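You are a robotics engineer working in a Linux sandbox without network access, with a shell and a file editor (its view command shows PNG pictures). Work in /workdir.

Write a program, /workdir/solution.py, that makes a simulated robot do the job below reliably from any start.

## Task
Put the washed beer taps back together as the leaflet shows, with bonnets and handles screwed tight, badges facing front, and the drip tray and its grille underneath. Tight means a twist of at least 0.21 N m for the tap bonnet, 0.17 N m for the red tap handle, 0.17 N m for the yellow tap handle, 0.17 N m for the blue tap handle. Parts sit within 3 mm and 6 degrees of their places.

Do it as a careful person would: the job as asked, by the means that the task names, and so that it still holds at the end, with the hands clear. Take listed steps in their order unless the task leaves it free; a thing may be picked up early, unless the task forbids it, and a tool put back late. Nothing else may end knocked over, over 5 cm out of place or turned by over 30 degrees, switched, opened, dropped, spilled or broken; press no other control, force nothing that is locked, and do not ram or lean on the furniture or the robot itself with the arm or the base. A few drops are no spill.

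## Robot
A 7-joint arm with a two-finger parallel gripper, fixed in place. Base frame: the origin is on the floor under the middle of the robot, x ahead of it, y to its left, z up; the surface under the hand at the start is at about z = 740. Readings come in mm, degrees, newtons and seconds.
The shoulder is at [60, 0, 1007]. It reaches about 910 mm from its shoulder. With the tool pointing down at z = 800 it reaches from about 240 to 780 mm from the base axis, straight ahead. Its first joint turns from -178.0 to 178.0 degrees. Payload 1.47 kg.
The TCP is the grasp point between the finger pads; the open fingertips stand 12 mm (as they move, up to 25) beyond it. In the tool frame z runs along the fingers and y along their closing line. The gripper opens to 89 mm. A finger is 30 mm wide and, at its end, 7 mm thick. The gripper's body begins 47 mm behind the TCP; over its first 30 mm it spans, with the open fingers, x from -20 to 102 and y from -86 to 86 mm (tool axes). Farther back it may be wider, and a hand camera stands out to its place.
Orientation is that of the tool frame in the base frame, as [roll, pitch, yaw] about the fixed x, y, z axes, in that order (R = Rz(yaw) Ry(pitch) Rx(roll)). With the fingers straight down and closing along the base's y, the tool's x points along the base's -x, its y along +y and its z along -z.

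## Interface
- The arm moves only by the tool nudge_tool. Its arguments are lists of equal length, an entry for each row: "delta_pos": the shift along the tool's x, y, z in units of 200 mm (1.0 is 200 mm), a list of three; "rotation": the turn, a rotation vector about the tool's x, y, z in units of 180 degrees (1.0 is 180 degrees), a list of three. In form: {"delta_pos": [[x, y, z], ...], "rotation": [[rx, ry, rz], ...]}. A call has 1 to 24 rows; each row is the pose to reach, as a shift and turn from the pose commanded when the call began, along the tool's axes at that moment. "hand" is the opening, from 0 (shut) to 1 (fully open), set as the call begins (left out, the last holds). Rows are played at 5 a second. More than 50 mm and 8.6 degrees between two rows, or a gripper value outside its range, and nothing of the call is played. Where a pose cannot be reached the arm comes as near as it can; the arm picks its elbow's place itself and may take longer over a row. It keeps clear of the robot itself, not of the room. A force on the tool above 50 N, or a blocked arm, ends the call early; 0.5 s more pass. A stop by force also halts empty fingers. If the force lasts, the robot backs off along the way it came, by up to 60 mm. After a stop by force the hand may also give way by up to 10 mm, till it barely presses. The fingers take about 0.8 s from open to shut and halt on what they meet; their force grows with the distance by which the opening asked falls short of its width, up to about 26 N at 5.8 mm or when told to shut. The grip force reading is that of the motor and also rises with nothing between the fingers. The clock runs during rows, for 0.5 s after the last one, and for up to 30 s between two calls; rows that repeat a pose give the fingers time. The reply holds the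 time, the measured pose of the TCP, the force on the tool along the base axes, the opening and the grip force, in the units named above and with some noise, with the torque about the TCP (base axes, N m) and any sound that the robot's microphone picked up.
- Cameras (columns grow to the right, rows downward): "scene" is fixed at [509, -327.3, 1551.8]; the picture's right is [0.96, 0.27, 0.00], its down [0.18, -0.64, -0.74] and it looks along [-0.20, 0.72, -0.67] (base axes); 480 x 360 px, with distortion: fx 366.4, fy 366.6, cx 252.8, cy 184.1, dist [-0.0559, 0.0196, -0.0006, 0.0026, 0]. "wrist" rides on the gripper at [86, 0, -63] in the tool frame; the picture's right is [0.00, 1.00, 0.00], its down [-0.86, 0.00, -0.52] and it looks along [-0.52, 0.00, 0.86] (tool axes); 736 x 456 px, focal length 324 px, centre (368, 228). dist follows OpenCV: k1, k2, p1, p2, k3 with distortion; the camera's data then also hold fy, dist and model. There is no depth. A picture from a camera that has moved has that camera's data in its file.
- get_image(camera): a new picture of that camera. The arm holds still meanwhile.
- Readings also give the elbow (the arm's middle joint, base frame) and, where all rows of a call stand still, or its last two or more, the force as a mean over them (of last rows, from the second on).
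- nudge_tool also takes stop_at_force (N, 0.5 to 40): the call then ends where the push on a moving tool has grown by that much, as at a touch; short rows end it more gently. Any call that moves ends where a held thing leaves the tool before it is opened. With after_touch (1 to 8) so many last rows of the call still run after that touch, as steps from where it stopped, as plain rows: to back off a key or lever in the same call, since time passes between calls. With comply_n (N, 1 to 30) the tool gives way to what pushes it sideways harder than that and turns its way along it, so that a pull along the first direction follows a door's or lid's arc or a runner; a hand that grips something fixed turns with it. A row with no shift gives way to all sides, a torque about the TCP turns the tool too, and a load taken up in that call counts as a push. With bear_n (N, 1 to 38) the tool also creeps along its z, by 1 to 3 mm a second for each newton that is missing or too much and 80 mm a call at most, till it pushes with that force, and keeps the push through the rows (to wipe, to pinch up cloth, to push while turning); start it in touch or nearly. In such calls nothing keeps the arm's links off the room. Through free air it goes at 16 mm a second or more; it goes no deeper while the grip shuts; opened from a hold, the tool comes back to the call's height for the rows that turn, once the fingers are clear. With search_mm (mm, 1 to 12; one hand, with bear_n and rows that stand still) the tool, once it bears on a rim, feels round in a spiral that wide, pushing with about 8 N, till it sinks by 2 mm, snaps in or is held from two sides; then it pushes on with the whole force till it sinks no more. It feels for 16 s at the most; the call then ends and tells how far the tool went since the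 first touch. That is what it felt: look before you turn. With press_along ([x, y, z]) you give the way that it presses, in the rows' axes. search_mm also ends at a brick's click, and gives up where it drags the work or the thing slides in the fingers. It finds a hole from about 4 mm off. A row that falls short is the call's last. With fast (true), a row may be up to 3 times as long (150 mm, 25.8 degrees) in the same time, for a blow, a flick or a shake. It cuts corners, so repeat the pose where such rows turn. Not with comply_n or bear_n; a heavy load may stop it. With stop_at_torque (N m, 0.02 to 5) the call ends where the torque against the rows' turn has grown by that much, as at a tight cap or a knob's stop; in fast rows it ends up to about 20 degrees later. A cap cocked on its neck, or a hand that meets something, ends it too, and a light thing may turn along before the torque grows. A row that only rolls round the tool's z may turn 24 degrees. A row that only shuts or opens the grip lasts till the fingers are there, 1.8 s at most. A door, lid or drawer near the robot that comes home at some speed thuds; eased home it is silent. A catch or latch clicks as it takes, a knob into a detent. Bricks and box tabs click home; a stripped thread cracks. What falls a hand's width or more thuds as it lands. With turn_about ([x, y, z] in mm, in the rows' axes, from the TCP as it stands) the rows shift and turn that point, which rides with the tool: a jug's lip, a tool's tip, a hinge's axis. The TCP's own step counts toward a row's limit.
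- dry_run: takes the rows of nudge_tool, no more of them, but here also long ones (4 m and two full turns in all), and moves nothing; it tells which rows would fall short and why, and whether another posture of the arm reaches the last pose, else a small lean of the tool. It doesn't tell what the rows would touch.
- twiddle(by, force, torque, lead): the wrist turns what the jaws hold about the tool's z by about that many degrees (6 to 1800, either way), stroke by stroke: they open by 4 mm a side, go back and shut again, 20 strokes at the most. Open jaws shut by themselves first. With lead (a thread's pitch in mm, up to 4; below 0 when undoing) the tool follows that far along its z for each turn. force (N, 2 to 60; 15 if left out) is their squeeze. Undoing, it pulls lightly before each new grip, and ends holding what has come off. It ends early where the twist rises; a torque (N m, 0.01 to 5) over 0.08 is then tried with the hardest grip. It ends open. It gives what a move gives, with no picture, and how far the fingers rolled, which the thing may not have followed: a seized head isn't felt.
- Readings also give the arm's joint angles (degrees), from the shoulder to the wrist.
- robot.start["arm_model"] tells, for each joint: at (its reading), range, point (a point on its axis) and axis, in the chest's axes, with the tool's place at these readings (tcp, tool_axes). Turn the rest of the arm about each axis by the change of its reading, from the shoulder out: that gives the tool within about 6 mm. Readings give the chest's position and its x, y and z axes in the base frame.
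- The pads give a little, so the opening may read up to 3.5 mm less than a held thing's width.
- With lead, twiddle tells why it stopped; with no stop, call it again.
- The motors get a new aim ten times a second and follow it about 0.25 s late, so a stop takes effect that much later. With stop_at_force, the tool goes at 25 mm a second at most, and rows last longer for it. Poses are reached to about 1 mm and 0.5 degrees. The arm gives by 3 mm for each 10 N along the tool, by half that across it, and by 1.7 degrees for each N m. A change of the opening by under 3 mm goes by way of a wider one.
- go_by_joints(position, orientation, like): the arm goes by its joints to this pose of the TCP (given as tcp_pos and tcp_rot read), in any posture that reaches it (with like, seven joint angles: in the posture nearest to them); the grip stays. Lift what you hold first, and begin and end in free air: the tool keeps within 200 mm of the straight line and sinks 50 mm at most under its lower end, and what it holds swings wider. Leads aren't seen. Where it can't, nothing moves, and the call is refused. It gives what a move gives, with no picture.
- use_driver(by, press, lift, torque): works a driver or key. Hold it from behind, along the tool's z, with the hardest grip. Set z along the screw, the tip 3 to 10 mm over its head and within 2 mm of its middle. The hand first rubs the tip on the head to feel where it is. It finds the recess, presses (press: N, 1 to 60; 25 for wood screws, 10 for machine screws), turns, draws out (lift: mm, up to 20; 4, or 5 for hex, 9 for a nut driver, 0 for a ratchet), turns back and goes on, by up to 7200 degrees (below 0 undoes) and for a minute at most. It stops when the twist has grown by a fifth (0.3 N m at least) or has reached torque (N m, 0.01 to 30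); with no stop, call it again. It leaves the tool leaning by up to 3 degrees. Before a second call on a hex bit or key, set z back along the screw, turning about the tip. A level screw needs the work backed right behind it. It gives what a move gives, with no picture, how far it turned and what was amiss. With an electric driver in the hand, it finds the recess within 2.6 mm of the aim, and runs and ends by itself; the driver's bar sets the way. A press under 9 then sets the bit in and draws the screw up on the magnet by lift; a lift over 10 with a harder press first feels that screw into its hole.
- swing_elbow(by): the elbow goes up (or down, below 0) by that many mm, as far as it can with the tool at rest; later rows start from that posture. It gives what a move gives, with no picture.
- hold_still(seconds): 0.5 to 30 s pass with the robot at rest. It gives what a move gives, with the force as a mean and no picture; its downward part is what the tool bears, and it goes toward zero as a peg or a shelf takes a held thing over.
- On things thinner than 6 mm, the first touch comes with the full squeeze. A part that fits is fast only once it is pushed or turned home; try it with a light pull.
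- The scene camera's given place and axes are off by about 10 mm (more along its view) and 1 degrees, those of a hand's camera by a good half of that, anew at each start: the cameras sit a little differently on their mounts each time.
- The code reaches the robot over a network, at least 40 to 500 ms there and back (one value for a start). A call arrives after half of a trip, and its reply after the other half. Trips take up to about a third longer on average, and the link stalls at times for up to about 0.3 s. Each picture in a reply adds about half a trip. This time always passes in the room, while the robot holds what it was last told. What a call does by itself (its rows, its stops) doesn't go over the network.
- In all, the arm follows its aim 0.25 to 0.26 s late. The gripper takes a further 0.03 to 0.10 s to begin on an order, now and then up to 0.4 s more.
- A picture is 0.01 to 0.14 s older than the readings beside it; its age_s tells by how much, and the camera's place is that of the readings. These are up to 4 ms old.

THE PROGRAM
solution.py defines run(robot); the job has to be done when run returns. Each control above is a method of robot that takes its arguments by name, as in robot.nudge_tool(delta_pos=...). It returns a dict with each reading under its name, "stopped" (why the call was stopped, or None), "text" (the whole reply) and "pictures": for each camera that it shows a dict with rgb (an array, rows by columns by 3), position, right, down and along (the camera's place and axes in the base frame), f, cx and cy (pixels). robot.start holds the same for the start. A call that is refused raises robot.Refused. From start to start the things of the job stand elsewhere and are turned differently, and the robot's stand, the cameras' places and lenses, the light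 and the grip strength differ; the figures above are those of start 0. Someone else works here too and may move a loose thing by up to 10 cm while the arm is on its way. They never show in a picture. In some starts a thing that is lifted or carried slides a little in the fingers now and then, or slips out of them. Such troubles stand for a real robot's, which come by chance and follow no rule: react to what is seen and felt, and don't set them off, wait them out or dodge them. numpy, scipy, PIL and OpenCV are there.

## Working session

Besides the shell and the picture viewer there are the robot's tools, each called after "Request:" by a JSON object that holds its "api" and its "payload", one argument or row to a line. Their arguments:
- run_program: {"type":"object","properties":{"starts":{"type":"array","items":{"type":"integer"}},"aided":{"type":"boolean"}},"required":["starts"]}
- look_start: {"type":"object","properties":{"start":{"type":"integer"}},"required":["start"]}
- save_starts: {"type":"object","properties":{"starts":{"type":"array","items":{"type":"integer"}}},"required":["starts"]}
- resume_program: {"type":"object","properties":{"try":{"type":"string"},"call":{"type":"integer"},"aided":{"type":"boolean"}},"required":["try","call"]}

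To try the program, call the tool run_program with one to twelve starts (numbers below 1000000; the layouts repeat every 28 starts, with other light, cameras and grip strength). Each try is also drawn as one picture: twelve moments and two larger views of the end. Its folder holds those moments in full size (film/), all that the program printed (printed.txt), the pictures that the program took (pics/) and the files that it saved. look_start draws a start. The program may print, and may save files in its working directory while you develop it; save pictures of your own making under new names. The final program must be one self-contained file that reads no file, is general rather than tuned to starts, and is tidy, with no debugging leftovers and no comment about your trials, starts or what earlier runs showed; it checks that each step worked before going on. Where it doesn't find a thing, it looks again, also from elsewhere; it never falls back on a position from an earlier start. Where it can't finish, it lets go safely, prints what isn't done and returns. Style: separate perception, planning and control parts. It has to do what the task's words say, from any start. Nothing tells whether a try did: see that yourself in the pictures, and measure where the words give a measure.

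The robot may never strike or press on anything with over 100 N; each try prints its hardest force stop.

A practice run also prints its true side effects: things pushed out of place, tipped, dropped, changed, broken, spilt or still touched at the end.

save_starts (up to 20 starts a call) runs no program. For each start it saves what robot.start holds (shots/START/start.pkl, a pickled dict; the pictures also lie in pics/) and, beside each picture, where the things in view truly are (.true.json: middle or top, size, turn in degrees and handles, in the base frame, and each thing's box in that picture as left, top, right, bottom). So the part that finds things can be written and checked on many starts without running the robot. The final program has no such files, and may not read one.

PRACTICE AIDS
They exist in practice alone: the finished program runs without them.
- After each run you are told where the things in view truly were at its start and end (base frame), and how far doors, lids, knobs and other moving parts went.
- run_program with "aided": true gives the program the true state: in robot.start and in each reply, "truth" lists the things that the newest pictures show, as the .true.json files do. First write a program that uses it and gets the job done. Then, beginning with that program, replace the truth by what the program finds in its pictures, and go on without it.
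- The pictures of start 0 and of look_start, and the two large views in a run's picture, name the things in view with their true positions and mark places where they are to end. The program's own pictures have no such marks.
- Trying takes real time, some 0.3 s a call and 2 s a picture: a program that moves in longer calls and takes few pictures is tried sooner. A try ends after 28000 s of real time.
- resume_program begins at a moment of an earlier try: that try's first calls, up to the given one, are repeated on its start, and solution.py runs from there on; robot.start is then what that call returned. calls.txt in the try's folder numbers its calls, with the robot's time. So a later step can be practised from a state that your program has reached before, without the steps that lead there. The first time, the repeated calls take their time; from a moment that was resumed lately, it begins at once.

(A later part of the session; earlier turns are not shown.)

```bash
cd /workdir; cat src/30_outline.py src/15_solids.py; cat dev/trace.py dev/ed.py dev/lib.py
```

```text
# ======================================================================================
# Perception: fitting known outlines to pictures
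# ======================================================================================
# An outline is an array of rows (point, tangent) in a thing's own frame. A shape is a function
# that gives the outline that is seen from an eye, whose place is given in that frame too.


def line(start, end, spacing=3.0):
    start, end = np.array(start, float), np.array(end, float)
    count = max(2, int(np.linalg.norm(end - start) / spacing))
    shares = (np.arange(count)[:, None] + 0.5) / count
    return np.hstack([start + shares * (end - start), np.tile(unit(end - start), (count, 1))])


def arc(centre, radius, middle=0.0, half=180.0, spacing=1.5, plane=(0, 1)):
    count = max(3, int(2 * np.radians(half) * radius / spacing))
    angles = np.radians(middle + half * (2 * (np.arange(count) + 0.5) / count - 1))[:, None]
    u, v = np.eye(3)[list(plane)]
    return np.hstack([np.array(centre, float) + radius * (np.cos(angles) * u + np.sin(angles) * v),
                      np.cos(angles) * v - np.sin(angles) * u])


def flanks(eye, foot, top, radii, spacing=1.5):
    """The two sides of an upright cylinder or cone."""
    foot, top = np.array(foot, float), np.array(top, float)
    away = eye - foot
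    spread = np.degrees(np.arccos(min(1.0, radii[0] / max(np.hypot(*away[:2]), 1e-6))))
    ways = [heading(bearing(away) + side * spread) for side in (-1, 1)]
    return np.vstack([line(foot + radii[0] * way, top + radii[1] * way, spacing) for way in ways])


def rounded_rim(eye, centre, radius, rounding, far=True):
    """The far or near half of a level, rounded edge, as it stands against the background."""
    rim = arc(centre, radius - rounding, bearing(eye - centre) + 180 * far, 85.0, spacing=1.0)
    normals = unit(np.cross(eye - rim[:, :3], rim[:, 3:]))
    outward = np.sign(np.sum(normals * (rim[:, :3] - centre), axis=1, keepdims=True))
    return np.hstack([rim[:, :3] + rounding * outward * normals, rim[:, 3:]])


def box_outline(eye, low, high, spacing=2.0, foot=False):
    """The silhouette of a box, with or without the edges on which it stands."""
    bounds = np.array([low, high], float)
    facing = np.array([eye < bounds[0], eye > bounds[1]])
    edges = []
    for along, a, b in ((0, 1, 2), (1, 0, 2), (2, 0, 1)):
        for i, j in ((0, 0), (0, 1), (1, 0), (1, 1)):
            if facing[i, a] != facing[j, b] and (foot or b != 2 or j == 1):
                ends = bounds.copy()
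                ends[:, a], ends[:, b] = bounds[i, a], bounds[j, b]
                edges.append(line(ends[0], ends[1], spacing))
    return np.vstack(edges)


def rectangle(half_x, half_y, z, corner=0.0, spacing=3.0):
    return np.vstack([line((s * half_x, corner - half_y, z), (s * half_x, half_y - corner, z), spacing)
                      for s in (-1, 1)]
                     + [line((corner - half_x, s * half_y, z), (half_x - corner, s * half_y, z), spacing)
                        for s in (-1, 1)])


def nearest_edges(view, points, tangents, reach):
    """For each outline point: the clearest edge across it, the way across, and its contrast."""
    pixels = view.project(points)
    along = unit(view.project(points + 0.5 * tangents) - pixels + 1e-9)
    across = along[:, ::-1] * [-1, 1]
    steps = np.arange(-reach - 1.0, reach + 1.01, 0.5)
    grid = pixels[:, None] + steps[:, None] * across[:, None]
    profile = sum(view.sample(view.smooth, grid + shift * along[:, None]) for shift in (-1, 0, 1)) / 3
    slope = np.linalg.norm(profile[:, 2:] - profile[:, :-2], axis=-1)
    before, here, after = slope[:, :-2], slope[:, 1:-1], slope[:, 2:]
    steps = steps[2:-2]
    rating = np.where((here >= before) & (here > after), np.sqrt(here), 0) * np.exp(-(steps / reach) ** 2)
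    best = np.arange(len(pixels)), rating.argmax(axis=1)
    bend = np.minimum(before[best] - 2 * here[best] + after[best], -1e-6)
    offset = steps[best[1]] + np.clip(0.25 * (before[best] - after[best]) / bend, -0.5, 0.5)
    return pixels + offset[:, None] * across, across, np.where(rating[best] > 0, here[best], 0.0)


def fit_shape(views, frame, shape, free, reaches=(6, 4, 2.5, 2), pivot=None):
    """Move a frame till its shape lies on the pictures' edges.

    free names the ways it may move: along the x, y and z of the pivot (or of the frame itself),
    and turns a, b, c about these axes. Returns the frame and the share of the outline in view
    that is backed by an edge.
    """
    chosen = ["xyzabc".index(way) for way in free]
    lever, support = frame.inverse() @ (pivot or frame), 0.0

    def moved(values):
        step = np.zeros(6)
        step[chosen] = values
        return frame @ lever @ Frame(step[:3], turn_by(step[3:])) @ lever.inverse()

    def misfit(values):
        trial = moved(values)
        gaps = [weight * np.sum((view.project(trial.outer(points)) - edges) * across, axis=1)
                for view, points, edges, across, weight in matches]
        return np.concatenate(gaps + [0.05 * values])

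    for reach in reaches:
        matches = []
        for view in views:
            outline = shape(frame.inner(view.eye))
            outline = outline[view.shows(frame.outer(outline[:, :3]))] if len(outline) else outline
            if len(outline) >= 8:
                edges, across, contrast = nearest_edges(
                    view, frame.outer(outline[:, :3]), outline[:, 3:] @ frame.axes.T, reach)
                matches.append((view, outline[:, :3], edges, across, ramp(contrast, 3.0, 12.0)))
        if not matches:
            return frame, 0.0
        result = least_squares(misfit, np.zeros(len(chosen)), loss="cauchy", f_scale=reach / 5)
        frame = moved(result.x)
        weights = np.concatenate([match[-1] for match in matches])
        support = float(np.mean((weights > 0.3) & (np.abs(result.fun[:len(weights)]) < 0.8 * weights)))
    return frame, support


def backing(view, frame, shape):
    """From 0 to 1, how well a shape lies on the edges of a picture that is taken from close by."""
    outline = shape(frame.inner(view.eye))
    outline = outline[view.shows(frame.outer(outline[:, :3]))]
    if len(outline) < 8:
        return 0.0
    points = frame.outer(outline[:, :3])
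    edges, _, contrast = nearest_edges(view, points, outline[:, 3:] @ frame.axes.T, 4.0)
    return float(np.mean(ramp(contrast, 2.0, 14.0) * np.exp(-np.sum((edges - view.project(points)) ** 2, axis=1) / 4)))


def edge_field(view, plan, height):
    """A picture's edges on a plan, as doubled angles: which side is the lighter doesn't count."""
    image, seen = plan.draw(view, np.log(view.rgb.astype(np.float32) + 8), height)
    image = cv2.GaussianBlur(image, (0, 0), 0.8 / plan.step)
    dx, dy = (cv2.Sobel(image, -1, *order, scale=0.125 / plan.step) for order in ((1, 0), (0, 1)))
    power = np.sum(dx * dx + dy * dy, axis=-1)
    weight = seen * ramp(np.sqrt(power), 0.02, 0.08) / (power + 1e-9)
    return np.sum(dx * dx - dy * dy, axis=-1) * weight, np.sum(2 * dx * dy, axis=-1) * weight


def edge_votes(field, plan, outline, yaw=0.0):
    """How well a level outline, turned by yaw, lies on a field's edges at each cell (up to 1)."""
    points, tangents = (outline.reshape(-1, 2, 3) @ turn_z(yaw).T).transpose(1, 0, 2)
    size = int(np.abs(points).max() / plan.step) + 3
    cells = points[:, :2] / plan.step + size
    doubled = 2 * np.arctan2(tangents[:, 1], tangents[:, 0])
    spread = np.maximum(1 - np.abs(cells[:, :, None] - np.arange(2 * size + 1)), 0)
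    kernels = [(spread[:, 1].T * part(doubled)) @ spread[:, 0] / -len(cells) for part in (np.cos, np.sin)]
    return sum(cv2.filter2D(layer, -1, kernel, borderType=cv2.BORDER_CONSTANT)
               for layer, kernel in zip(field, kernels))


def best_views(scores, count):
    """The mean of each cell's best scores, so that views in which it is hidden don't count."""
    return np.sort(scores, axis=0)[-count:].mean(axis=0)


def peaks(plan, score, least, gap, height=0.0):
    """The points and scores of a map's peaks, the best first."""
    score, found = score.astype(np.float32), []
    while score.max() >= least:
        _, top, _, cell = cv2.minMaxLoc(score)
        found.append((plan.point(*cell, height), top))
        cv2.circle(score, cell, int(gap / plan.step), -1.0, -1)
    return found


def match_patches(plan, layers, seen, patches, yaws):
    """The best level placement of a template made of rectangles, and how well it fits.

    A patch is (layer, weight, rectangles); the score sums the weighted means of the layers over
    the rectangles (x0, x1, y0, y1). Cells that are not seen count as undecided.
    """
    span = max(np.hypot(x, y) for _, _, boxes in patches for box in boxes for x in box[:2] for y in box[2:])
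    size = int(span / plan.step) + 2
    grid = np.stack(np.meshgrid(*[np.arange(-size, size + 1) * plan.step] * 2), axis=-1)
    layers = [np.where(seen, layer - 0.5, 0).astype(np.float32) for layer in layers]
    best = (-np.inf, None)
    for yaw in yaws:
        x, y = np.moveaxis(grid @ turn_z(yaw)[:2, :2], -1, 0)
        kernels = np.zeros((len(layers),) + x.shape, np.float32)
        for layer, weight, boxes in patches:
            cover = sum(ramp(np.minimum(np.minimum(x - x0, x1 - x), np.minimum(y - y0, y1 - y)),
                             -plan.step / 2, plan.step / 2) for x0, x1, y0, y1 in boxes)
            kernels[layer] += weight * cover / cover.sum()
        score = sum(cv2.filter2D(layer, -1, kernel, borderType=cv2.BORDER_CONSTANT)
                    for layer, kernel in zip(layers, kernels))
        _, top, _, (column, row) = cv2.minMaxLoc(score)
        if top > best[0]:
            best = (top, Frame(plan.point(column, row), plan.frame.axes @ turn_z(yaw)))
    return best[1], best[0] / (0.5 * sum(abs(weight) for _, weight, _ in patches))


@dataclass
class Solid:
    """A box about its frame's origin, whose edges along z may be rounded up to a cylinder."""
    frame: Frame
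    half: np.ndarray
    rounding: float = 0.0

    @classmethod
    def block(cls, x, y, z):
        bounds = np.array([x, y, z], float)
        return cls(Frame(bounds.mean(axis=1), np.eye(3)), np.ptp(bounds, axis=1) / 2)

    @classmethod
    def rod(cls, start, end, radius):
        way = np.subtract(end, start, dtype=float)
        axes = Rotation.align_vectors([way], [UP])[0].as_matrix()
        return cls(Frame(start + way / 2, axes), np.array([radius, radius, np.linalg.norm(way) / 2]), radius)

    def within(self, frame):
        return replace(self, frame=frame @ self.frame)

    def balls(self, largest):
        """Rows of (x, y, z, radius) that fill the solid."""
        radius = min(largest, self.half.min())
        inset = self.half - radius
        lines = [np.linspace(-side, side, 1 + int(np.ceil(2 * side / max(1.4 * radius, 8.0)))) for side in inset]
        centres = np.stack(np.meshgrid(*lines), axis=-1).reshape(-1, 3)
        if self.rounding:
            reach = np.maximum(np.linalg.norm(centres[:, :2], axis=1, keepdims=True), 1e-9)
            centres[:, :2] *= np.minimum(1.0, inset[0] / reach)
        return np.column_stack([self.frame.outer(centres), np.full(len(centres), radius)])


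class Space:
    """Solids, packed for quick distances."""

    def __init__(self, solids):
        self.axes = np.float32([solid.frame.axes for solid in solids])
        self.origins = np.float32([solid.frame.origin for solid in solids])
        self.halves = np.float32([solid.half for solid in solids])
        self.roundings = np.float32([solid.rounding for solid in solids])

    def distance(self, points, limit):
        """From each point to the nearest solid (below zero inside it), up to a limit."""
        flat = np.float32(points).reshape(-1, 3)
        spans = np.einsum("sij,sj->si", np.abs(self.axes), self.halves) + limit
        near = np.all((self.origins + spans > flat.min(axis=0)) & (self.origins - spans < flat.max(axis=0)), axis=1)
        rounding = self.roundings[near, None]
        beyond = np.abs(self.axes[near].transpose(0, 2, 1) @ (flat.T - self.origins[near, :, None]))
        x, y, z = (beyond - self.halves[near, :, None]).transpose(1, 0, 2)

        def corner(a, b):
            return np.sqrt(np.maximum(a, 0) ** 2 + np.maximum(b, 0) ** 2) + np.minimum(np.maximum(a, b), 0)

        distances = corner(corner(x + rounding, y + rounding) - rounding, z)
        return distances.min(axis=0, initial=limit).reshape(np.shape(points)[:-1])




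# ---- dev tracing ----
import pickle,time,traceback,sys,builtins
LOG=[]; TAG=['']; SC=[None]; PICK=slice(None); OUT=open('log.txt','w',buffering=1)
def print(*a,**k): builtins.print(*a,file=OUT)
np.set_printoptions(precision=1,suppress=True,linewidth=200)
def _look(self):
    r=self.robot.get_image(camera='wrist'); p=r['pictures']['wrist']
    q=dict(p); q['rgb']=cv2.imencode('.png',p['rgb'])[1]
    h=HAND[0]
    LOG.append(dict(pic=q,o=self.tool.origin,a=self.tool.axes,opening=self.opening,q=self.reading['joint angles'],truth=r.get('truth'),tag=TAG[0],t=self.reading['time_s'],
        held=h and h.thing and (h.thing.kind,h.held.origin.copy(),h.held.axes.copy())))
    self.truth=r.get('truth')
    if h and h.thing and self.truth:
        th=h.thing; mid=(self.tool@h.held).outer(HEIGHT[th.kind]/2*UP)
        c=[t for t in self.truth if np.linalg.norm(t['centre']-mid)<25 and th.kind in t['name']]
        if c: t=min(c,key=lambda t:np.linalg.norm(t['centre']-mid)); print('   in hand off',(t['centre']-mid)@self.tool.axes,'tilt',t['tilt'])
    return View(p,self.tool,self.opening,self.mount)
Arm.look=_look
HAND=[None]
def spy(arm,kind,look=True):
    if look: arm.look()
    c=[t for t in arm.truth or [] if kind in t['name'] and np.linalg.norm((t['centre']-arm.pose.point)[:2])<25 and t['centre'][2]>900]
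    print('      spy',[(t['centre'],t['yaw'],t['tilt']) for t in c])
def note(arm,text):
    r=arm.reading
    print(f"   [{len(LOG)}] {r['time_s']:.0f}s",text,'F',r['force'],'Tz',r['ft_torque'][2],'w',r['opening'],r['grasp_force'],(r['stopped'] or '')[8:40])
_play=Arm.play
def play(self,*a,**k):
    try: return _play(self,*a,**k)
    finally:
        for l in self.reading['text'].split('\n'):
            if 'heard' in l.lower() or 'out of reach' in l: print('      SOUND',f"{self.reading['time_s']:.0f}s",l[:200])
Arm.play=play
_fetch=Hand.fetch
def fetch(self,kind,tap):
    TAG[0]=f'{kind} {tap}'; HAND[0]=self; SC[0]=self.scene; print(kind,tap,f"cpu {time.process_time():.0f}"); _fetch(self,kind,tap)
    a=self.arm; note(a,f"holds {self.scene.tower.inner(self.thing.middle)} axis {self.thing.axis} yaw {a.aim.yaw-self.scene.tower.yaw:.0f} pitch {a.aim.pitch:.0f} q {np.round(a.reading['joint angles']).astype(int)}")
Hand.fetch=fetch
_first=first_survey
def first_survey(arm):
    s=_first(arm); SC[0]=s; print('tower',s.tower.origin,round(s.tower.yaw,2),'mount',arm.mount.error,'missing',s.missing()); return s
_run=run
def run(robot):
    global ARM
    _init=Arm.__init__
    def init(self,robot):
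        global ARM; _init(self,robot); ARM=self
    Arm.__init__=init
    try: _run(robot); note(ARM,'END')
    except Exception: print(traceback.format_exc(limit=-4)); note(ARM,'CRASH'); ARM.look()
    finally:
        s=SC[0]
        dump(dict(log=LOG,error=ARM.mount.error,tower=s and (s.tower.origin,s.tower.axes),wood=s and s.wood),open('trace.pkl','wb'))
CALLS=[]
def _wrap(name):
    f=getattr(Arm,name)
    def g(self,*a,**k):
        before=self.aim; r0=self.reading
        try: return f(self,*a,**k)
        finally:
            if self.reading is not r0:
                want=a[0][-1] if name=='play' else self.aim
                CALLS.append((name,self.reading['time_s'],before.point.copy(),want.point.copy(),want.axes,self.tool.origin,self.tool.axes,self.reading['stopped'],len(a[0]) if name=='play' else 0,sorted(k),self.reading['joint angles'],self.reading['force']))
    setattr(Arm,name,g)
for _n in ('play','raise_elbow'): _wrap(_n)
import atexit
_dump=pickle.dump
def dump(o,f): o['calls']=CALLS; _dump(o,f)
def sub(path, old, new, count=1):
    path='/workdir/src/'+path
    s=open(path).read(); assert old in s, (path, old); open(path,'w').write(s.replace(old,new,count))
def between(path, start, end, new):
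    path='/workdir/src/'+path
    s=open(path).read(); i=s.index(start); j=s.index(end,i) if end else len(s); open(path,'w').write(s[:i]+new+s[j:])
import glob,pickle,json,sys,time
import numpy as np,cv2
np.set_printoptions(precision=2,suppress=True,linewidth=220)
for _f in sorted(glob.glob('/workdir/src/*.py')): exec(compile(open(_f).read(),_f,'exec'),globals())
def tool_of(r): return Frame(np.array(r['tcp_pos'],float),Rotation.from_euler('xyz',r['tcp_rot'],degrees=True).as_matrix())
def shot(i):
    s=pickle.load(open(f'/workdir/shots/{i}/start.pkl','rb'))
    return View(s['pictures']['wrist'],tool_of(s),s['opening'],Mount())
def truth(i): return json.load(open(f'/workdir/shots/{i}/pics/000_scene.true.json'))['things']
def tile(ims,n):
    ims=[np.dstack([i]*3) if i.ndim==2 else i for i in ims]
    h=max(i.shape[0] for i in ims); w=max(i.shape[1] for i in ims)
    ims=[np.pad(i,((0,h-i.shape[0]),(0,w-i.shape[1]),(0,0))) for i in ims]
    while len(ims)%n: ims.append(ims[0]*0)
    return np.vstack([np.hstack(ims[k:k+n]) for k in range(0,len(ims),n)])
def save(im,n='a'): cv2.imwrite(f'/workdir/v/{n}.png',np.ascontiguousarray(im[...,::-1]))
def u8(x): return (np.clip(x,0,1)*255).astype(np.uint8)
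def label(im,t):
    im=np.ascontiguousarray(im); cv2.putText(im,str(t),(2,12),0,0.45,(0,255,255),1); return im
def loadrun(path,cal=None):
    L=pickle.load(open(sorted(glob.glob(f'/workdir/runs/{path}*log.pkl' if path.endswith("/") else f'/workdir/runs/{path}*/log.pkl'))[-1] if not path.endswith('.pkl') else path,'rb')); m=Mount()
    V=[View(e['pic'],Frame(e['o'],e['a']),e['opening'],m) for e in L]
    for v,e in zip(V,L): v.e=e
    if cal: calibrate(m,V[:cal])
    for v in V: v.refresh()
    return V
def overlay(v,frame,shape,s=1,im=None,col=(0,255,0)):
    if im is None: im=cv2.resize(v.rgb,None,fx=s,fy=s,interpolation=cv2.INTER_CUBIC)
    o=shape(frame.inner(v.eye))
    for p in (v.project(frame.outer(o[:,:3]))+0.5)*s-0.5:
        if abs(p).max()<1e4: cv2.circle(im,(int(round(p[0])),int(round(p[1]))),0,col,-1)
    return im
SURV=[0,1,3,4,6,8,9,12,17,21,23,24,26]
def cached(i):
    err,T=pickle.load(open(f'/workdir/dev/cache/{i}.pkl','rb'))
    V=loadrun(f'00[89]_start{i}/')
    V[0].mount.error=err
    for v in V: v.refresh()
    return V[-7:],Frame(*T)
def showlog(path,idx=None,crop=None,n=3,s=1.0,name='a'):
    V=loadrun(path)
    ims=[]
    for k,v in enumerate(V):
        if idx is not None and k not in idx: continue
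        im=v.rgb if crop is None else v.rgb[crop[1]:crop[3],crop[0]:crop[2]]
        im=cv2.resize(im,None,fx=s,fy=s,interpolation=cv2.INTER_CUBIC if s>1 else cv2.INTER_AREA)
        ims.append(label(im,f"{k} {v.e.get('tag')}"))
    save(tile(ims,n),name); return V
def survey(i): return loadrun(f'0[12][890]_start{112+i}/')
def alltruth(V):
    out=[]
    for v in V:
        for t in v.e['truth'] or []:
            if not any(o['name']==t['name'] and np.linalg.norm(np.subtract(o['centre'],t['centre']))<3 for o in out): out.append(t)
    return out
LAY=[i for i in range(28) if i not in (17,19)]
def cached2(i):
    err,T=pickle.load(open(f'/workdir/dev/cache/s{i}.pkl','rb'))
    V=survey(i); V[0].mount.error=err
    for v in V: v.refresh()
    return V[-9:],Frame(*T),alltruth(V)
def overlay(v,frame,shape,s=1,im=None,col=(0,255,0)):
    if im is None: im=cv2.resize(v.rgb,None,fx=s,fy=s,interpolation=cv2.INTER_CUBIC)
    o=shape(frame.inner(v.eye))
    for p in (v.project(frame.outer(o[:,:3]))+0.5)*s-0.5:
        if abs(p).max()<1e4: cv2.circle(im,(int(round(p[0])),int(round(p[1]))),int(s>2),col,-1)
    return im
def crop(im,c,h):
    im=np.pad(im,((h,h),(h,h),(0,0))); c=np.clip(np.array(c).astype(int),0,[im.shape[1]-2*h,im.shape[0]-2*h])
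    return im[c[1]:c[1]+2*h,c[0]:c[0]+2*h]
def trace(path):
    D=pickle.load(open(sorted(glob.glob(f'/workdir/runs/*{path}/trace.pkl'))[-1],'rb')); m=Mount(); m.error=D['error']; V=[]
    for e in D['log']:
        e['pic']['rgb']=cv2.imdecode(e['pic']['rgb'],1)
        v=View(e['pic'],Frame(e['o'],e['a']),e['opening'],m); v.e=e; del v.smooth; V.append(v)
    for v in V: v.refresh()
    return V,D['tower'] and Frame(*D['tower']),D['wood']
def _smooth(self,name):
    if name=='smooth': return cv2.GaussianBlur(self.rgb.astype(np.float32),(0,0),0.6)
View.__getattr__=_smooth
def show(V,idx,box=None,n=4,s=1.0,name='a'):
    save(tile([label(cv2.resize(V[k].rgb if box is None else V[k].rgb[box[1]:box[3],box[0]:box[2]],None,fx=s,fy=s,interpolation=cv2.INTER_CUBIC if s>1 else cv2.INTER_AREA),f"{k} {V[k].e['tag']}") for k in idx],n),name)
def fk(start,q):
    M=pickle.load(open(f'/workdir/shots/{start}/start.pkl','rb')); A=M['arm_model']; J=[dict(point=p,axis=x,at=t) for p,x,t in zip(A['point'],A['axis'],A['at'])]
    T=Frame(np.array(M['chest position'],float),np.array(M['chest axes'],float).T); pts=[]
    for j,a in zip(J,q):
        p=np.array(j['point'],float); R=turn_by(unit(np.array(j['axis'],float))*(a-j['at'])); pts.append(T.outer(p))
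        T=T@Frame(p-R@p,R)
    return np.array(pts+[T.outer(A['tcp'])])
def inhand(kinds=None):
    out=[]
    for h in pickle.load(open('/workdir/dev/cache/inhand.pkl','rb')):
        if kinds and h['held'][0] not in kinds: continue
        m=Mount(); m.error=h['err']; m.offsets=[h['off']]*5; v=View(h['pic'],Frame(h['o'],h['a']),h['opening'],m); v.h=h
        k=h['held'][0]; out.append((v,Thing(k,v.tool@Frame(*h['held'][1:]),h['tag'].split()[1] if k in('handle','badge') else '')))
    return out
def dots(v,th,s=2,im=None,col=(0,255,0)):
    if im is None: im=cv2.resize(v.rgb,None,fx=s,fy=s,interpolation=cv2.INTER_CUBIC)
    for p in (v.project(th.frame.outer(th.shape(th.frame.inner(v.eye))[:,:3]))+0.5)*s-0.5: cv2.circle(im,(int(round(p[0])),int(round(p[1]))),1,col,-1)
    return im
```

```bash
cd /workdir; cat src/60_reach.py src/65_grips.py
```

```text
# ======================================================================================
# Planning: what the arm can reach without touching anything
# ======================================================================================

SHOULDER = np.array([60.0, 0.0, 1007.0])
UPPER_ARM, FOREARM, FOREARM_BEND = 297.7, 351.2, 12.75
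WRIST_LENGTH, WRIST_OFFSET = 246.8, 76.0
LONGEST_STRETCH, WIDEST_TWIST = 638.0, 155.0
BODY_MIDDLE, BODY_RADIUS, BODY_TOP = (-100.0, 0.0), 228.0, 1150.0
FULL_OPENING = 89.0
AMPLE, OUT_OF_REACH = 40.0, -99.0


@dataclass
class Posture:
    """The arm with its elbow up, for one tool pose; swivel, bend and twist are its last joints."""
    neck: np.ndarray
    wrist: np.ndarray
    forearm: np.ndarray
    stretch: float
    swivel: float
    bend: float
    twist: float

    @classmethod
    def of(cls, pose):
        axes, sign = pose.axes, -1 if pose.bent_up else 1
        along = axes[:, 2]
        neck = pose.point - WRIST_LENGTH * along
        outward = heading(bearing(neck - SHOULDER))
        for _ in range(6):
            wrist = neck - WRIST_OFFSET * outward
            span = wrist - SHOULDER
            stretch, side = np.sqrt(span @ span), bearing(span)
            cosine = (FOREARM ** 2 + stretch ** 2 - UPPER_ARM ** 2) / (2 * FOREARM * stretch)
            slope = np.arcsin(span[2] / stretch) - np.arccos(min(cosine, 1.0)) - np.radians(FOREARM_BEND)
            forearm = np.cos(slope) * heading(side) + np.sin(slope) * UP
            outward = unit(outward + 2 * sign * unit(forearm - (forearm @ along) * along))
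        below = np.sin(slope) * heading(side) - np.cos(slope) * UP
        swivel = bearing([sign * along @ below, sign * along @ heading(side + 90)])
        twist = bearing([outward @ axes[:, 0], -outward @ axes[:, 1]])
        level_twist = azimuth(pose.point) - pose.yaw - 180.0
        return cls(neck, wrist, forearm, stretch, swivel, sign * np.degrees(np.arccos(forearm @ along)),
                   level_twist + wrap(twist - level_twist))

    @property
    def possible(self):
        clear_of_body = np.linalg.norm(self.wrist[:2] - BODY_MIDDLE) > BODY_RADIUS or self.wrist[2] > BODY_TOP
        return (clear_of_body and 200 < self.stretch < LONGEST_STRETCH and abs(self.twist) < WIDEST_TWIST
                and abs(self.swivel) < 125 and (self.bend > 18 or self.bend < -6))

    @property
    def joints(self):
        return [azimuth(self.wrist), -10.0, 0.0, 100.0, self.swivel, self.bend, self.twist]

    @property
    def balls(self):
        centres = [(self.neck + self.wrist) / 2] + [self.wrist - back * self.forearm for back in range(0, 250, 60)]
        return np.column_stack([centres, np.full(len(centres), 62.0)])


def azimuth(point):
    return bearing(point - SHOULDER)


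def unwound(pose):
    """The same pose, with the whole turns of its yaw that suit the last joint's range."""
    middle = azimuth(pose.point) - 180.0
    return replace(pose, yaw=middle + wrap(pose.yaw - middle))


@lru_cache(maxsize=None)
def hand_balls(opening):
    """The fingers and the rest of the hand in the tool's frame, each with a margin."""
    tip, gap = fingertip_depth(opening), opening / 2
    fingers, rest = [], []
    for side in (-1, 1):
        fingers += [Solid.block((-15.5, 15.5), (side * gap, side * (gap + 7)), (tip - 16, tip)).balls(7),
                    Solid.block((-16, 16), (side * gap, side * (gap + 14)), (tip - 48, tip - 15)).balls(7)]
        rest.append(Solid.block((-15, 15), (side * (gap - 8), side * (gap + 42)), (-70, tip - 52)).balls(15))
    rest += [Solid.block((-20, 20), (-50, 50), (-90, -47)).balls(20), Solid.block((-37, 37), (-50, 50), (-160, -80)).balls(37),
             Solid.block((-56, -26), (-17, 17), (-116, -80)).balls(15), Solid.block((70, 102), (-13, 13), (-94, -62)).balls(13),
             Solid.block((30, 80), (-13, 13), (-115, -80)).balls(13), Solid.rod((0, 0, -140), (0, 0, -300), 43).balls(43)]
    return np.vstack(fingers) + [0, 0, 0, 1.0], np.vstack(rest) + [0, 0, 0, 5.0]


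class Room:
    """Tells how clear the hand, what it holds and the forearm are of the bench and of some solids."""

    def __init__(self, solids, floor, opening, load=()):
        self.space, self.floor = Space(solids), floor
        fingers, rest = hand_balls(round(opening))
        self.low = np.vstack([fingers] + [solid.balls(13) for solid in load])
        self.hand = np.vstack([self.low, rest])

    def clearance(self, *poses, strict=True):
        """The least clearance at these poses. The fingers and their load may touch the bench."""
        balls = []
        for pose in poses:
            posture = Posture.of(pose)
            if strict and not posture.possible:
                return OUT_OF_REACH
            balls.append(np.vstack([np.column_stack([pose.frame.outer(self.hand[:, :3]), self.hand[:, 3]]), posture.balls]))
        balls = np.array(balls)
        least = min(AMPLE, (balls[:, len(self.low):, 2] - balls[:, len(self.low):, 3]).min() - self.floor)
        for group in np.split(balls, [len(self.low), len(self.hand)], axis=1):
            distances = self.space.distance(group[..., :3], AMPLE + group[..., 3].max())
            least = min(least, (distances - group[..., 3]).min())
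        return float(least)

    def allows(self, start, end, least):
        """Whether the straight way between two poses keeps this clearance."""
        turn = abs(end.yaw - start.yaw) + 2 * np.hypot(end.pitch - start.pitch, end.roll - start.roll)
        count = int(np.linalg.norm(end.point - start.point) / 14 + turn / 8) + 1
        poses = [start.towards(end, (i + 1) / (count + 1)) for i in range(count)]
        stride = count // 4 + 1
        strict = Posture.of(start).possible
        return all(self.clearance(*poses[first::stride], strict=strict) >= least for first in range(stride))

    def headroom(self, pose):
        return self.clearance(*(pose.raised(rise) for rise in (70, 140, 210, 280)), strict=False)

    def roomy(self, pose):
        return self.clearance(pose, strict=False) > 30.0 and self.headroom(pose) > 14.0

    def perches(self, pose):
        """Poses above and behind a pose, from which it may be approached."""
        inward = -heading(azimuth(pose.point))
        heights = [pose.point[2]] + [z for z in self.floor + np.array([170, 270, 380, 460]) if z > pose.point[2] + 20]
        near = [pose.at_height(z).shifted(pull * inward) for z in heights for pull in (0, 70, 160)][1:]
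        if abs(pose.pitch) > 15:
            away = -heading(bearing(pose.axes[:, 2]))
            near += [pose.shifted(back * away + pull * inward + rise * UP)
                     for back in (35, 90, 170) for pull in (0, 0.35 * back, 0.8 * back) for rise in (0, 0.4 * back, back)]
        return near

    def way_out(self, pose):
        """Small steps from a cramped pose to a roomy one, or None."""
        inward, across = -heading(azimuth(pose.point)), heading(azimuth(pose.point) + 90)
        least = min(2.0, self.clearance(pose, strict=False) - 1.0)

        def at(cell):
            back, side, rise, turn, lean = cell
            return replace(pose.shifted(12.0 * (back * inward + side * across + rise * UP)),
                           yaw=pose.yaw + 6.0 * turn, pitch=pose.pitch + 4.0 * lean)

        origin, steps = (0,) * 5, np.vstack([np.eye(5, dtype=int), -np.eye(5, dtype=int)])
        paths, queue = {origin: [origin]}, [(0.0, origin)]
        while queue and len(paths) < 12000:
            _, cell = heappop(queue)
            for onward in (tuple(cell + step) for step in steps if tuple(cell + step) not in paths):
                gap = self.clearance(at(onward))
                paths[onward] = paths[cell] + [onward]
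                if gap > 30.0 and self.roomy(at(onward)):
                    return [at(passed) for passed in paths[onward]]
                if gap >= least:
                    heappush(queue, (0.4 * len(paths[onward]) - gap - 0.8 * onward[0], onward))
        return None

    def route(self, start, goal):
        """Waypoints of a way to the goal, or None."""
        way = self.open_route(start, goal)
        if way is None:
            ways_out = [[end] if self.roomy(end) else self.way_out(end) or [end] for end in (start, goal)]
            way = self.open_route(ways_out[0][-1], ways_out[1][-1])
            way = way and ways_out[0][1:] + way + ways_out[1][-2::-1]
        return way

    def open_route(self, start, goal):
        """Waypoints of a short way over a few perches, as clear as can be had, or None."""
        hub = SHOULDER * [1, 1, 0] + (self.floor + 430) * UP
        hubs = [replace(start.towards(goal, share), point=hub + 380 * heading(azimuth(start.towards(goal, share).point)))
                for share in (0.0, 0.5, 1.0)]
        nodes = [start, goal] + self.perches(start) + self.perches(goal) + hubs
        gaps = np.array([self.clearance(node, strict=index > 1) for index, node in enumerate(nodes)])
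        places = np.array([[*node.point, 1.5 * node.yaw, 2 * node.pitch] for node in nodes])
        for least in (30.0, 14.0, 5.0, 1.0):
            usable = (gaps >= least) | (np.arange(len(nodes)) < 2)
            costs = np.where(np.outer(usable, usable), np.linalg.norm(places[:, None] - places, axis=-1) + 40, 0)
            for end in (0, 1):
                costs[end] = costs[:, end] = costs[end] ** (1.0 if gaps[end] >= least else 1.3)
            checked = set()
            while True:
                length, before = dijkstra(costs, indices=0, return_predecessors=True)
                if np.isinf(length[1]):
                    break
                path = [1]
                while path[0]:
                    path.insert(0, before[path[0]])
                for a, b in [leg for leg in zip(path, path[1:]) if leg not in checked]:
                    needed = min(least, gaps[a] - 1.5, gaps[b] - 1.5)
                    if not self.allows(nodes[a], nodes[b], needed):
                        costs[a, b] = costs[b, a] = 0
                        break
                    checked.add((a, b))
                else:
                    return [nodes[index] for index in path[1:]]
        return None


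# ======================================================================================
# Planning: how to hold the things
# ======================================================================================

WIDTH = {"washer": 19.0, "seal": 19.0, "collar": 19.0, "bonnet": 30.0, "handle": 25.0, "badge": 58.0,
         "tray": TRAY_WALL, "grille": 2 * FIN_HALF[1]}
PLAY = {"washer": 12.0, "seal": 12.0, "collar": 12.0, "bonnet": 12.0, "handle": 14.0, "badge": 10.0,
        "tray": 20.0, "grille": 18.0}
HOVER = {"washer": 24.0, "seal": 24.0, "collar": 24.0, "bonnet": 34.0, "handle": 36.0, "badge": 55.0,
         "tray": 38.0, "grille": 32.0}
PITCHES = {"ring": (0, -10, -20, -30, -40, -48, -54, -58, -62), "bonnet": (0, -8, -16, -24, -34, -45, -55, -62),
           "handle": (0, -8, -16, -24, -32, -40, -50), "badge": (-30, -20, -40, -10, -50, -60), "tray": (0,),
           "grille": (-55, -50, -60)}
TURNING_PITCHES = (-62, -55, -45, -30, 0, 12, 20, 28, 36)
PAD_HALF, TIP_LIFT, TRAY_STAGE = 15.0, 1.5, 28.0


@dataclass
class Grip:
    """Where the tool shuts on a thing, how wide and from how high it comes, and what speaks against it."""
    pose: Pose
    opening: float
    hover: float
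    cost: float = 0.0


def pinch(point, yaw, pitch, width, along=0.0):
    """The pose with a point between the fingertips' edges, so far along them from their middles."""
    axes = Pose(point, yaw, pitch).axes
    return unwound(Pose(point - fingertip_depth(width) * axes[:, 2] - along * axes[:, 0], yaw, pitch))


def lowest_fingertip(pose, width):
    corners = [(x, y, fingertip_depth(width)) for x in (-PAD_HALF, PAD_HALF) for y in (-width / 2 - 7, width / 2 + 7)]
    return pose.frame.outer(corners)[:, 2].min()


def faces_robot(frame):
    """Whether a frame's -x side is the one that is nearer to the robot."""
    return abs(wrap(frame.yaw - azimuth(frame.origin))) < 90


def ring_grips(thing, pitch, cramped):
    width, opening, hover = WIDTH[thing.kind], WIDTH[thing.kind] + PLAY[thing.kind], HOVER[thing.kind]
    slope = np.radians(max(abs(pitch), 0.1))
    from_corner = np.clip(1.6 / np.tan(slope) - 0.9, 0.0, PAD_HALF)
    ways = [(TIP_LIFT, from_corner - PAD_HALF, opening, 0.0)]
    if cramped:
        ways = [(TIP_LIFT, from_corner - PAD_HALF, width + 7, 1.5),
                (PLATE_TOP + TIP_LIFT, from_corner - PAD_HALF, opening - 3, 14.0 - HEIGHT[thing.kind])]
        ways += [(TIP_LIFT, along, opening - 3, 1.0) for along in (-10.0, 10.0) if pitch == 0]
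    return [Grip(pinch(thing.frame.outer((lift + from_corner * np.sin(slope)) * UP), yaw, pitch, width, along),
                 wide, hover - 10 * cramped, cost)
            for lift, along, wide, cost in ways for yaw in range(0, 360, 5 if cramped else 10)]


def knob_grips(thing, pitch, cramped):
    """For a handle that stands, or a bonnet on either of its ends."""
    kind, width = thing.kind, WIDTH[thing.kind]
    height = {"bonnet": max(12.0, 5.0 + PAD_HALF * np.sin(np.radians(abs(pitch)))), "handle": 62.0}[kind]
    point = thing.middle + (height - HEIGHT[kind] / 2) * UP
    return [Grip(pinch(point, yaw, pitch, width), width + PLAY[kind] - 5 * cramped, HOVER[kind] - 10 * cramped, 1.5 * cramped)
            for yaw in range(0, 360, 10)]


def badge_grips(thing, pitch, cramped):
    """Across the disc, from the side of its face; if cramped, also along a slanted diameter."""
    level = pinch(np.zeros(3), 180, pitch, WIDTH["badge"])
    level = level.shifted(7.0 * level.axes[:, 2]).frame
    return [Grip(unwound(Pose.of(thing.frame @ Frame(BADGE_CENTRE * UP, turn_by([slant, 0, 0])) @ level, 0.0)),
                 WIDTH["badge"] + PLAY["badge"], HOVER["badge"] - 25 * cramped, 0.05 * abs(slant) + 0.02 * abs(pitch + 30))
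            for slant in (range(-40, 41, 10) if cramped else [0])]


def pan_grips(thing, pitch, cramped):
    """The tray by its front wall, the grille by one of its fins."""
    kind, frame, width = thing.kind, thing.frame, WIDTH[thing.kind]
    opening = width + PLAY[kind] - 10 * cramped
    if not faces_robot(frame):
        frame = frame @ Frame.flat(0, 0, 0, 180)
    if kind == "tray":
        wall = frame.outer((TRAY_WALL / 2 - TRAY_HALF[0], 0, 8.0))
        return [Grip(pinch(wall, frame.yaw + turn, pitch, width), opening, HOVER[kind]) for turn in (-90, 90)]
    corners = [frame.outer((-6, y, GRILLE_TOP + TIP_LIFT)) for y in (-FIN_Y, FIN_Y)]
    return [Grip(replace(pinch(corner, frame.yaw - 180, pitch, width, -PAD_HALF), bent_up=True), opening, HOVER[kind])
            for corner in corners]


def lying_grips(thing, pitch, cramped):
    """Across a thing that lies on its side, leaning along it, with the pads' low corners beside it."""
    kind, width = thing.kind, WIDTH[thing.kind]
    spot = thing.frame.outer({"handle": 64.0, "badge": BADGE_CENTRE}.get(kind, HEIGHT[kind] / 2) * UP)
    rise = {"handle": 11.5, "badge": BADGE_HALF}.get(kind, width / 2) - TIP_LIFT
    slope, side = np.radians(max(abs(pitch), 0.1)), np.copysign(1.0, pitch)
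    ahead, behind = min(rise / np.tan(slope), 2 * PAD_HALF * np.cos(slope)), rise * np.tan(slope)
    lifts = [0.0] + [lift for lift in (3.5, 7.0) if cramped and lift < rise - 0.5]
    slants, tilt = [0], np.eye(3)
    if kind == "badge":
        slants = range(-45, 46, 15)
        tilt = Rotation.align_vectors([np.sign(thing.frame.axes[2, 0]) * thing.frame.axes[:, 0]], [UP])[0].as_matrix()
    found = []
    for slant, end, lift in product(slants, (0, 180), lifts):
        yaw = bearing(thing.axis @ tilt) + slant + end
        level = pinch((lift - rise) * UP - side * (ahead - behind) / 2 * heading(yaw), yaw, pitch, width, side * PAD_HALF)
        found.append(Grip(unwound(Pose.of(Frame(spot, tilt) @ level.frame, 0.0)), width + 14 - 7 * cramped,
                          2 * rise + 18 - 8 * cramped, 0.4 * lift + 0.04 * abs(slant) + 1.5 * cramped))
    return found


def grips(thing, pitch, cramped=False):
    """Ways to hold a thing with this pitch; if cramped, ways that need less room."""
    if thing.lying:
        return lying_grips(thing, pitch, cramped)
    kinds = {"bonnet": knob_grips, "handle": knob_grips, "badge": badge_grips, "tray": pan_grips, "grille": pan_grips}
    return kinds.get(thing.kind, ring_grips)(thing, pitch, cramped)


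# ======================================================================================
# Planning: how to bring the things to their seats
# ======================================================================================

YAW_STEP, LONGEST_STROKE, SHORTEST_STROKE = 10, 180, 50
ENOUGH, STEEPEST = 7.0, 80.0


@dataclass
class Placing:
    """A tool pose with the part on its seat, and how far it can be screwed from there."""
    pose: Pose
    score: float
    stroke: float = 0.0


def for_a_while(items, seconds):
    """The items, for as long as the work on them has taken no more than so many seconds."""
    end = time.process_time() + seconds
    return takewhile(lambda _: time.process_time() < end, items)


def hold_of(thing, pose):
    """A thing's frame in the tool's frame. Of a ring's two like ends, the one at the hand is its top."""
    held = pose.frame.inverse() @ thing.frame
    return pose.frame.inverse() @ thing.reversed.frame if thing.kind in RINGS and held.axes[2, 2] > 0 else held


def seating(seat, held, bent_up=False):
    """The tool pose that puts a held thing on a seat."""
    return unwound(Pose.of(seat @ held.inverse(), 0.0, bent_up))


def entry_height(kind):
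    """How far over its seat a part is brought before it is lowered."""
    return {"badge": 32.0, "tray": 26.0, "grille": 22.0}.get(kind, STUD_TOP + 17.0 - SEAT[kind])


def plan_placing(scene, thing, tap, pose):
    """The best way to seat a thing that the tool holds from this pose, or None."""
    kind, held, seat = thing.kind, hold_of(thing, pose), scene.seat(thing.kind, tap)
    room = Room(scene.solids(thing, None if kind == "badge" else tap), scene.floor, WIDTH[kind] + PLAY[kind] / 2)
    if (seat @ held.inverse()).axes[2, 2] > -np.cos(np.radians(STEEPEST)):
        return None

    def clearance(seated):
        return min(ENOUGH, room.clearance(*(seated.raised(share * entry_height(kind)) for share in (0, 0.5, 1))))

    if kind in ("badge", "tray", "grille"):
        flip = 180.0 * (kind != "badge" and not faces_robot(thing.frame))
        seat = seat @ Frame.flat(-TRAY_STAGE * (kind == "tray"), 0, 0, flip)
        options = [Placing(seated, clearance(seated)) for seated in (seating(seat, held, bent) for bent in (pose.bent_up, True))]
        return next((option for option in options if option.score > -1.5), None)

    middle = seating(seat, held)
    middle = middle.turned_about(seat.origin, azimuth(seat.origin) - 180 - middle.yaw)
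    poses = [middle.turned_about(seat.origin, turn) for turn in range(170, -171, -YAW_STEP)]
    gaps = np.array([clearance(seated) for seated in poses])
    options = []
    for first, seated in enumerate(poses):
        if gaps[first] > 0.5:
            options.append(Placing(seated, gaps[first] - 0.004 * abs(seated.yaw - pose.yaw) - 6.0 * (kind in SCREWED)))
        for stroke in range(SHORTEST_STROKE, LONGEST_STROKE + 1, YAW_STEP) if kind in SCREWED else ():
            swept = gaps[first:first + stroke // YAW_STEP + 1]
            if len(swept) > stroke // YAW_STEP and swept.min() > 1.0:
                off_middle = abs(seated.yaw - stroke / 2 - middle.yaw)
                options.append(Placing(seated, swept.min() / 2 + 0.025 * stroke - 0.002 * off_middle, stroke))
    return max(options, key=lambda option: option.score, default=None)


def lean_cost(thing, pitch):
    if thing.lying or thing.kind in ("badge", "grille"):
        return 0.0
    return (0.12 if thing.kind in SCREWED else 0.06) * abs(pitch)


def free_grips(scene, thing, pitch, cramped):
    """The grips with this pitch that nothing is in the way of, the best first."""
    solids, found = scene.solids(thing) + thing.solids[1:] * (thing.kind == "badge"), []
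    room = lru_cache(lambda opening: Room(solids, scene.floor, opening))
    for grip in grips(thing, pitch, cramped):
        gap = room(grip.opening).clearance(*(grip.pose.raised(share * grip.hover) for share in (0, 0.5, 1.1)))
        if gap > 0.3 and lowest_fingertip(grip.pose, WIDTH[thing.kind]) > scene.floor + 0.3:
            posture = Posture.of(grip.pose)
            strain = 0.004 * abs(posture.twist + 60) + 0.1 * max(posture.stretch - 620, 0)
            squeeze = max(ENOUGH - gap, 0) + 0.05 * np.clip(20 - room(grip.opening).headroom(grip.pose), 0, 30)
            misses = sum(abs(wrap(missed.yaw - grip.pose.yaw, 180)) < 25 and abs(missed.pitch - grip.pose.pitch) < 12
                         for missed in thing.missed_grips)
            found.append(replace(grip, cost=grip.cost + squeeze + strain + lean_cost(thing, pitch) + 6.0 * misses))
    return sorted(found, key=lambda grip: grip.cost)


def plan_transfer(scene, thing, tap):
    """The best grip for taking a loose thing straight to its seat, or None."""
    kind, best = thing.kind, None
    for cramped in (False, True):
        for pitch in TURNING_PITCHES if thing.lying else PITCHES["ring" if kind in RINGS else kind]:
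            if best and best.cost < lean_cost(thing, pitch) + 1.0 + 4.0 * cramped:
                break
            alike = not thing.lying and kind in RINGS + SCREWED
            for grip in free_grips(scene, thing, pitch, cramped)[:1 if alike else None]:
                placing = plan_placing(scene, thing, tap, grip.pose)
                if placing:
                    grip.cost += max(ENOUGH - placing.score, 0) / 2 + 3.0 * (placing.pose.bent_up != grip.pose.bent_up)
                    best = grip if best is None or grip.cost < best.cost else best
    return best


def plan_strokes(scene, thing, tap):
    """The best way to take hold of a part that is on its thread and turn it, or None."""
    options = []
    for pitch in PITCHES[thing.kind][:5]:
        placing = plan_placing(scene, thing, tap, grips(thing, pitch)[0].pose)
        if placing and placing.stroke:
            options.append(replace(placing, score=placing.score - 1.5 * lean_cost(thing, pitch)))
    return max(options, key=lambda option: option.score, default=None)


def plan_badges(scene):
    """The order of the badges in which they are least in each other's way."""
    @lru_cache
    def cost(colour, before):
        supposed = scene
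        for other in before:
            for badge in supposed.loose("badge", other):
                supposed, _ = supposed.supposing(badge, scene.seat("badge", other), other)
        grip = next((plan_transfer(supposed, badge, colour) for badge in supposed.loose("badge", colour)), None)
        return grip.cost if grip else 100.0

    return min(permutations(TAP_Y), key=lambda order: sum(cost(colour, frozenset(order[:i])) ** 2 for i, colour in enumerate(order)))


def stopovers(scene, thing, pose):
    """Tool poses at which a thing that is held from this pose rests on the bench or in its rack."""
    held = hold_of(thing, pose)
    tilt = np.degrees(np.arctan2(held.axes[0, 2], -held.axes[2, 2]))
    if thing.kind == "badge":
        yield from (seating(slot @ Frame.flat(0, 0, 0, flip), held) for slot in scene.free_slots(thing) for flip in (0, 180))
    balls = np.vstack([solid.balls(2.0) for solid in thing.body])
    for spot, quarter, yaw in product(scene.free_spots(thing), (0, 1, -1, 2, -2), range(0, 360, 30)):
        tool = Pose(np.zeros(3), azimuth(spot) - 180 + wrap(yaw), tilt + 90 * quarter)
        rest = replace(thing, frame=tool.frame @ held)
        stable = {"badge": rest.lying, "handle": rest.axis[2] > -0.5, "bonnet": True}.get(thing.kind, rest.lying or rest.axis[2] > 0)
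        if stable and -64 < tool.pitch < 45:
            lowest = np.min(rest.frame.outer(balls[:, :3])[:, 2] - balls[:, 3])
            yield unwound(tool.shifted(spot - rest.middle * [1, 1, 0] - lowest * UP))


def plan_stopover(scene, thing, tap, pose):
    """Where to set a held thing down, scored by how easily it then gets to its seat; or None."""
    held, options = hold_of(thing, pose), []
    room = Room(scene.solids(thing), scene.floor, WIDTH[thing.kind] + 8)
    for rest in for_a_while(stopovers(scene, thing, pose), 8.0):
        gap = room.clearance(*(rest.raised(rise) for rise in (0.5, 20, 40)))
        if gap > 0.5:
            grip = plan_transfer(*scene.supposing(thing, rest.frame @ held), tap)
            options.append(Placing(rest, min(gap - ENOUGH, 0) - (grip.cost if grip else 50.0)))
            if options[-1].score > -9.0 or sum(option.score > -50 for option in options) > 3 or len(options) > 40:
                break
    return max(options, key=lambda option: option.score, default=None)


def plan_detour(scene, thing, tap):
    """A grip for moving or turning a thing that can't be taken straight to its seat, or None."""
    options = []
    for cramped, pitch in for_a_while(product((False, True), TURNING_PITCHES), 45.0):
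        for grip in free_grips(scene, thing, pitch, cramped)[:2 if thing.lying else 1]:
            stopover = plan_stopover(scene, thing, tap, grip.pose)
            options += [replace(grip, cost=grip.cost - stopover.score)] if stopover else []
        if any(grip.cost < 18.0 for grip in options):
            break
    return min(options, key=lambda grip: grip.cost, default=None)
```

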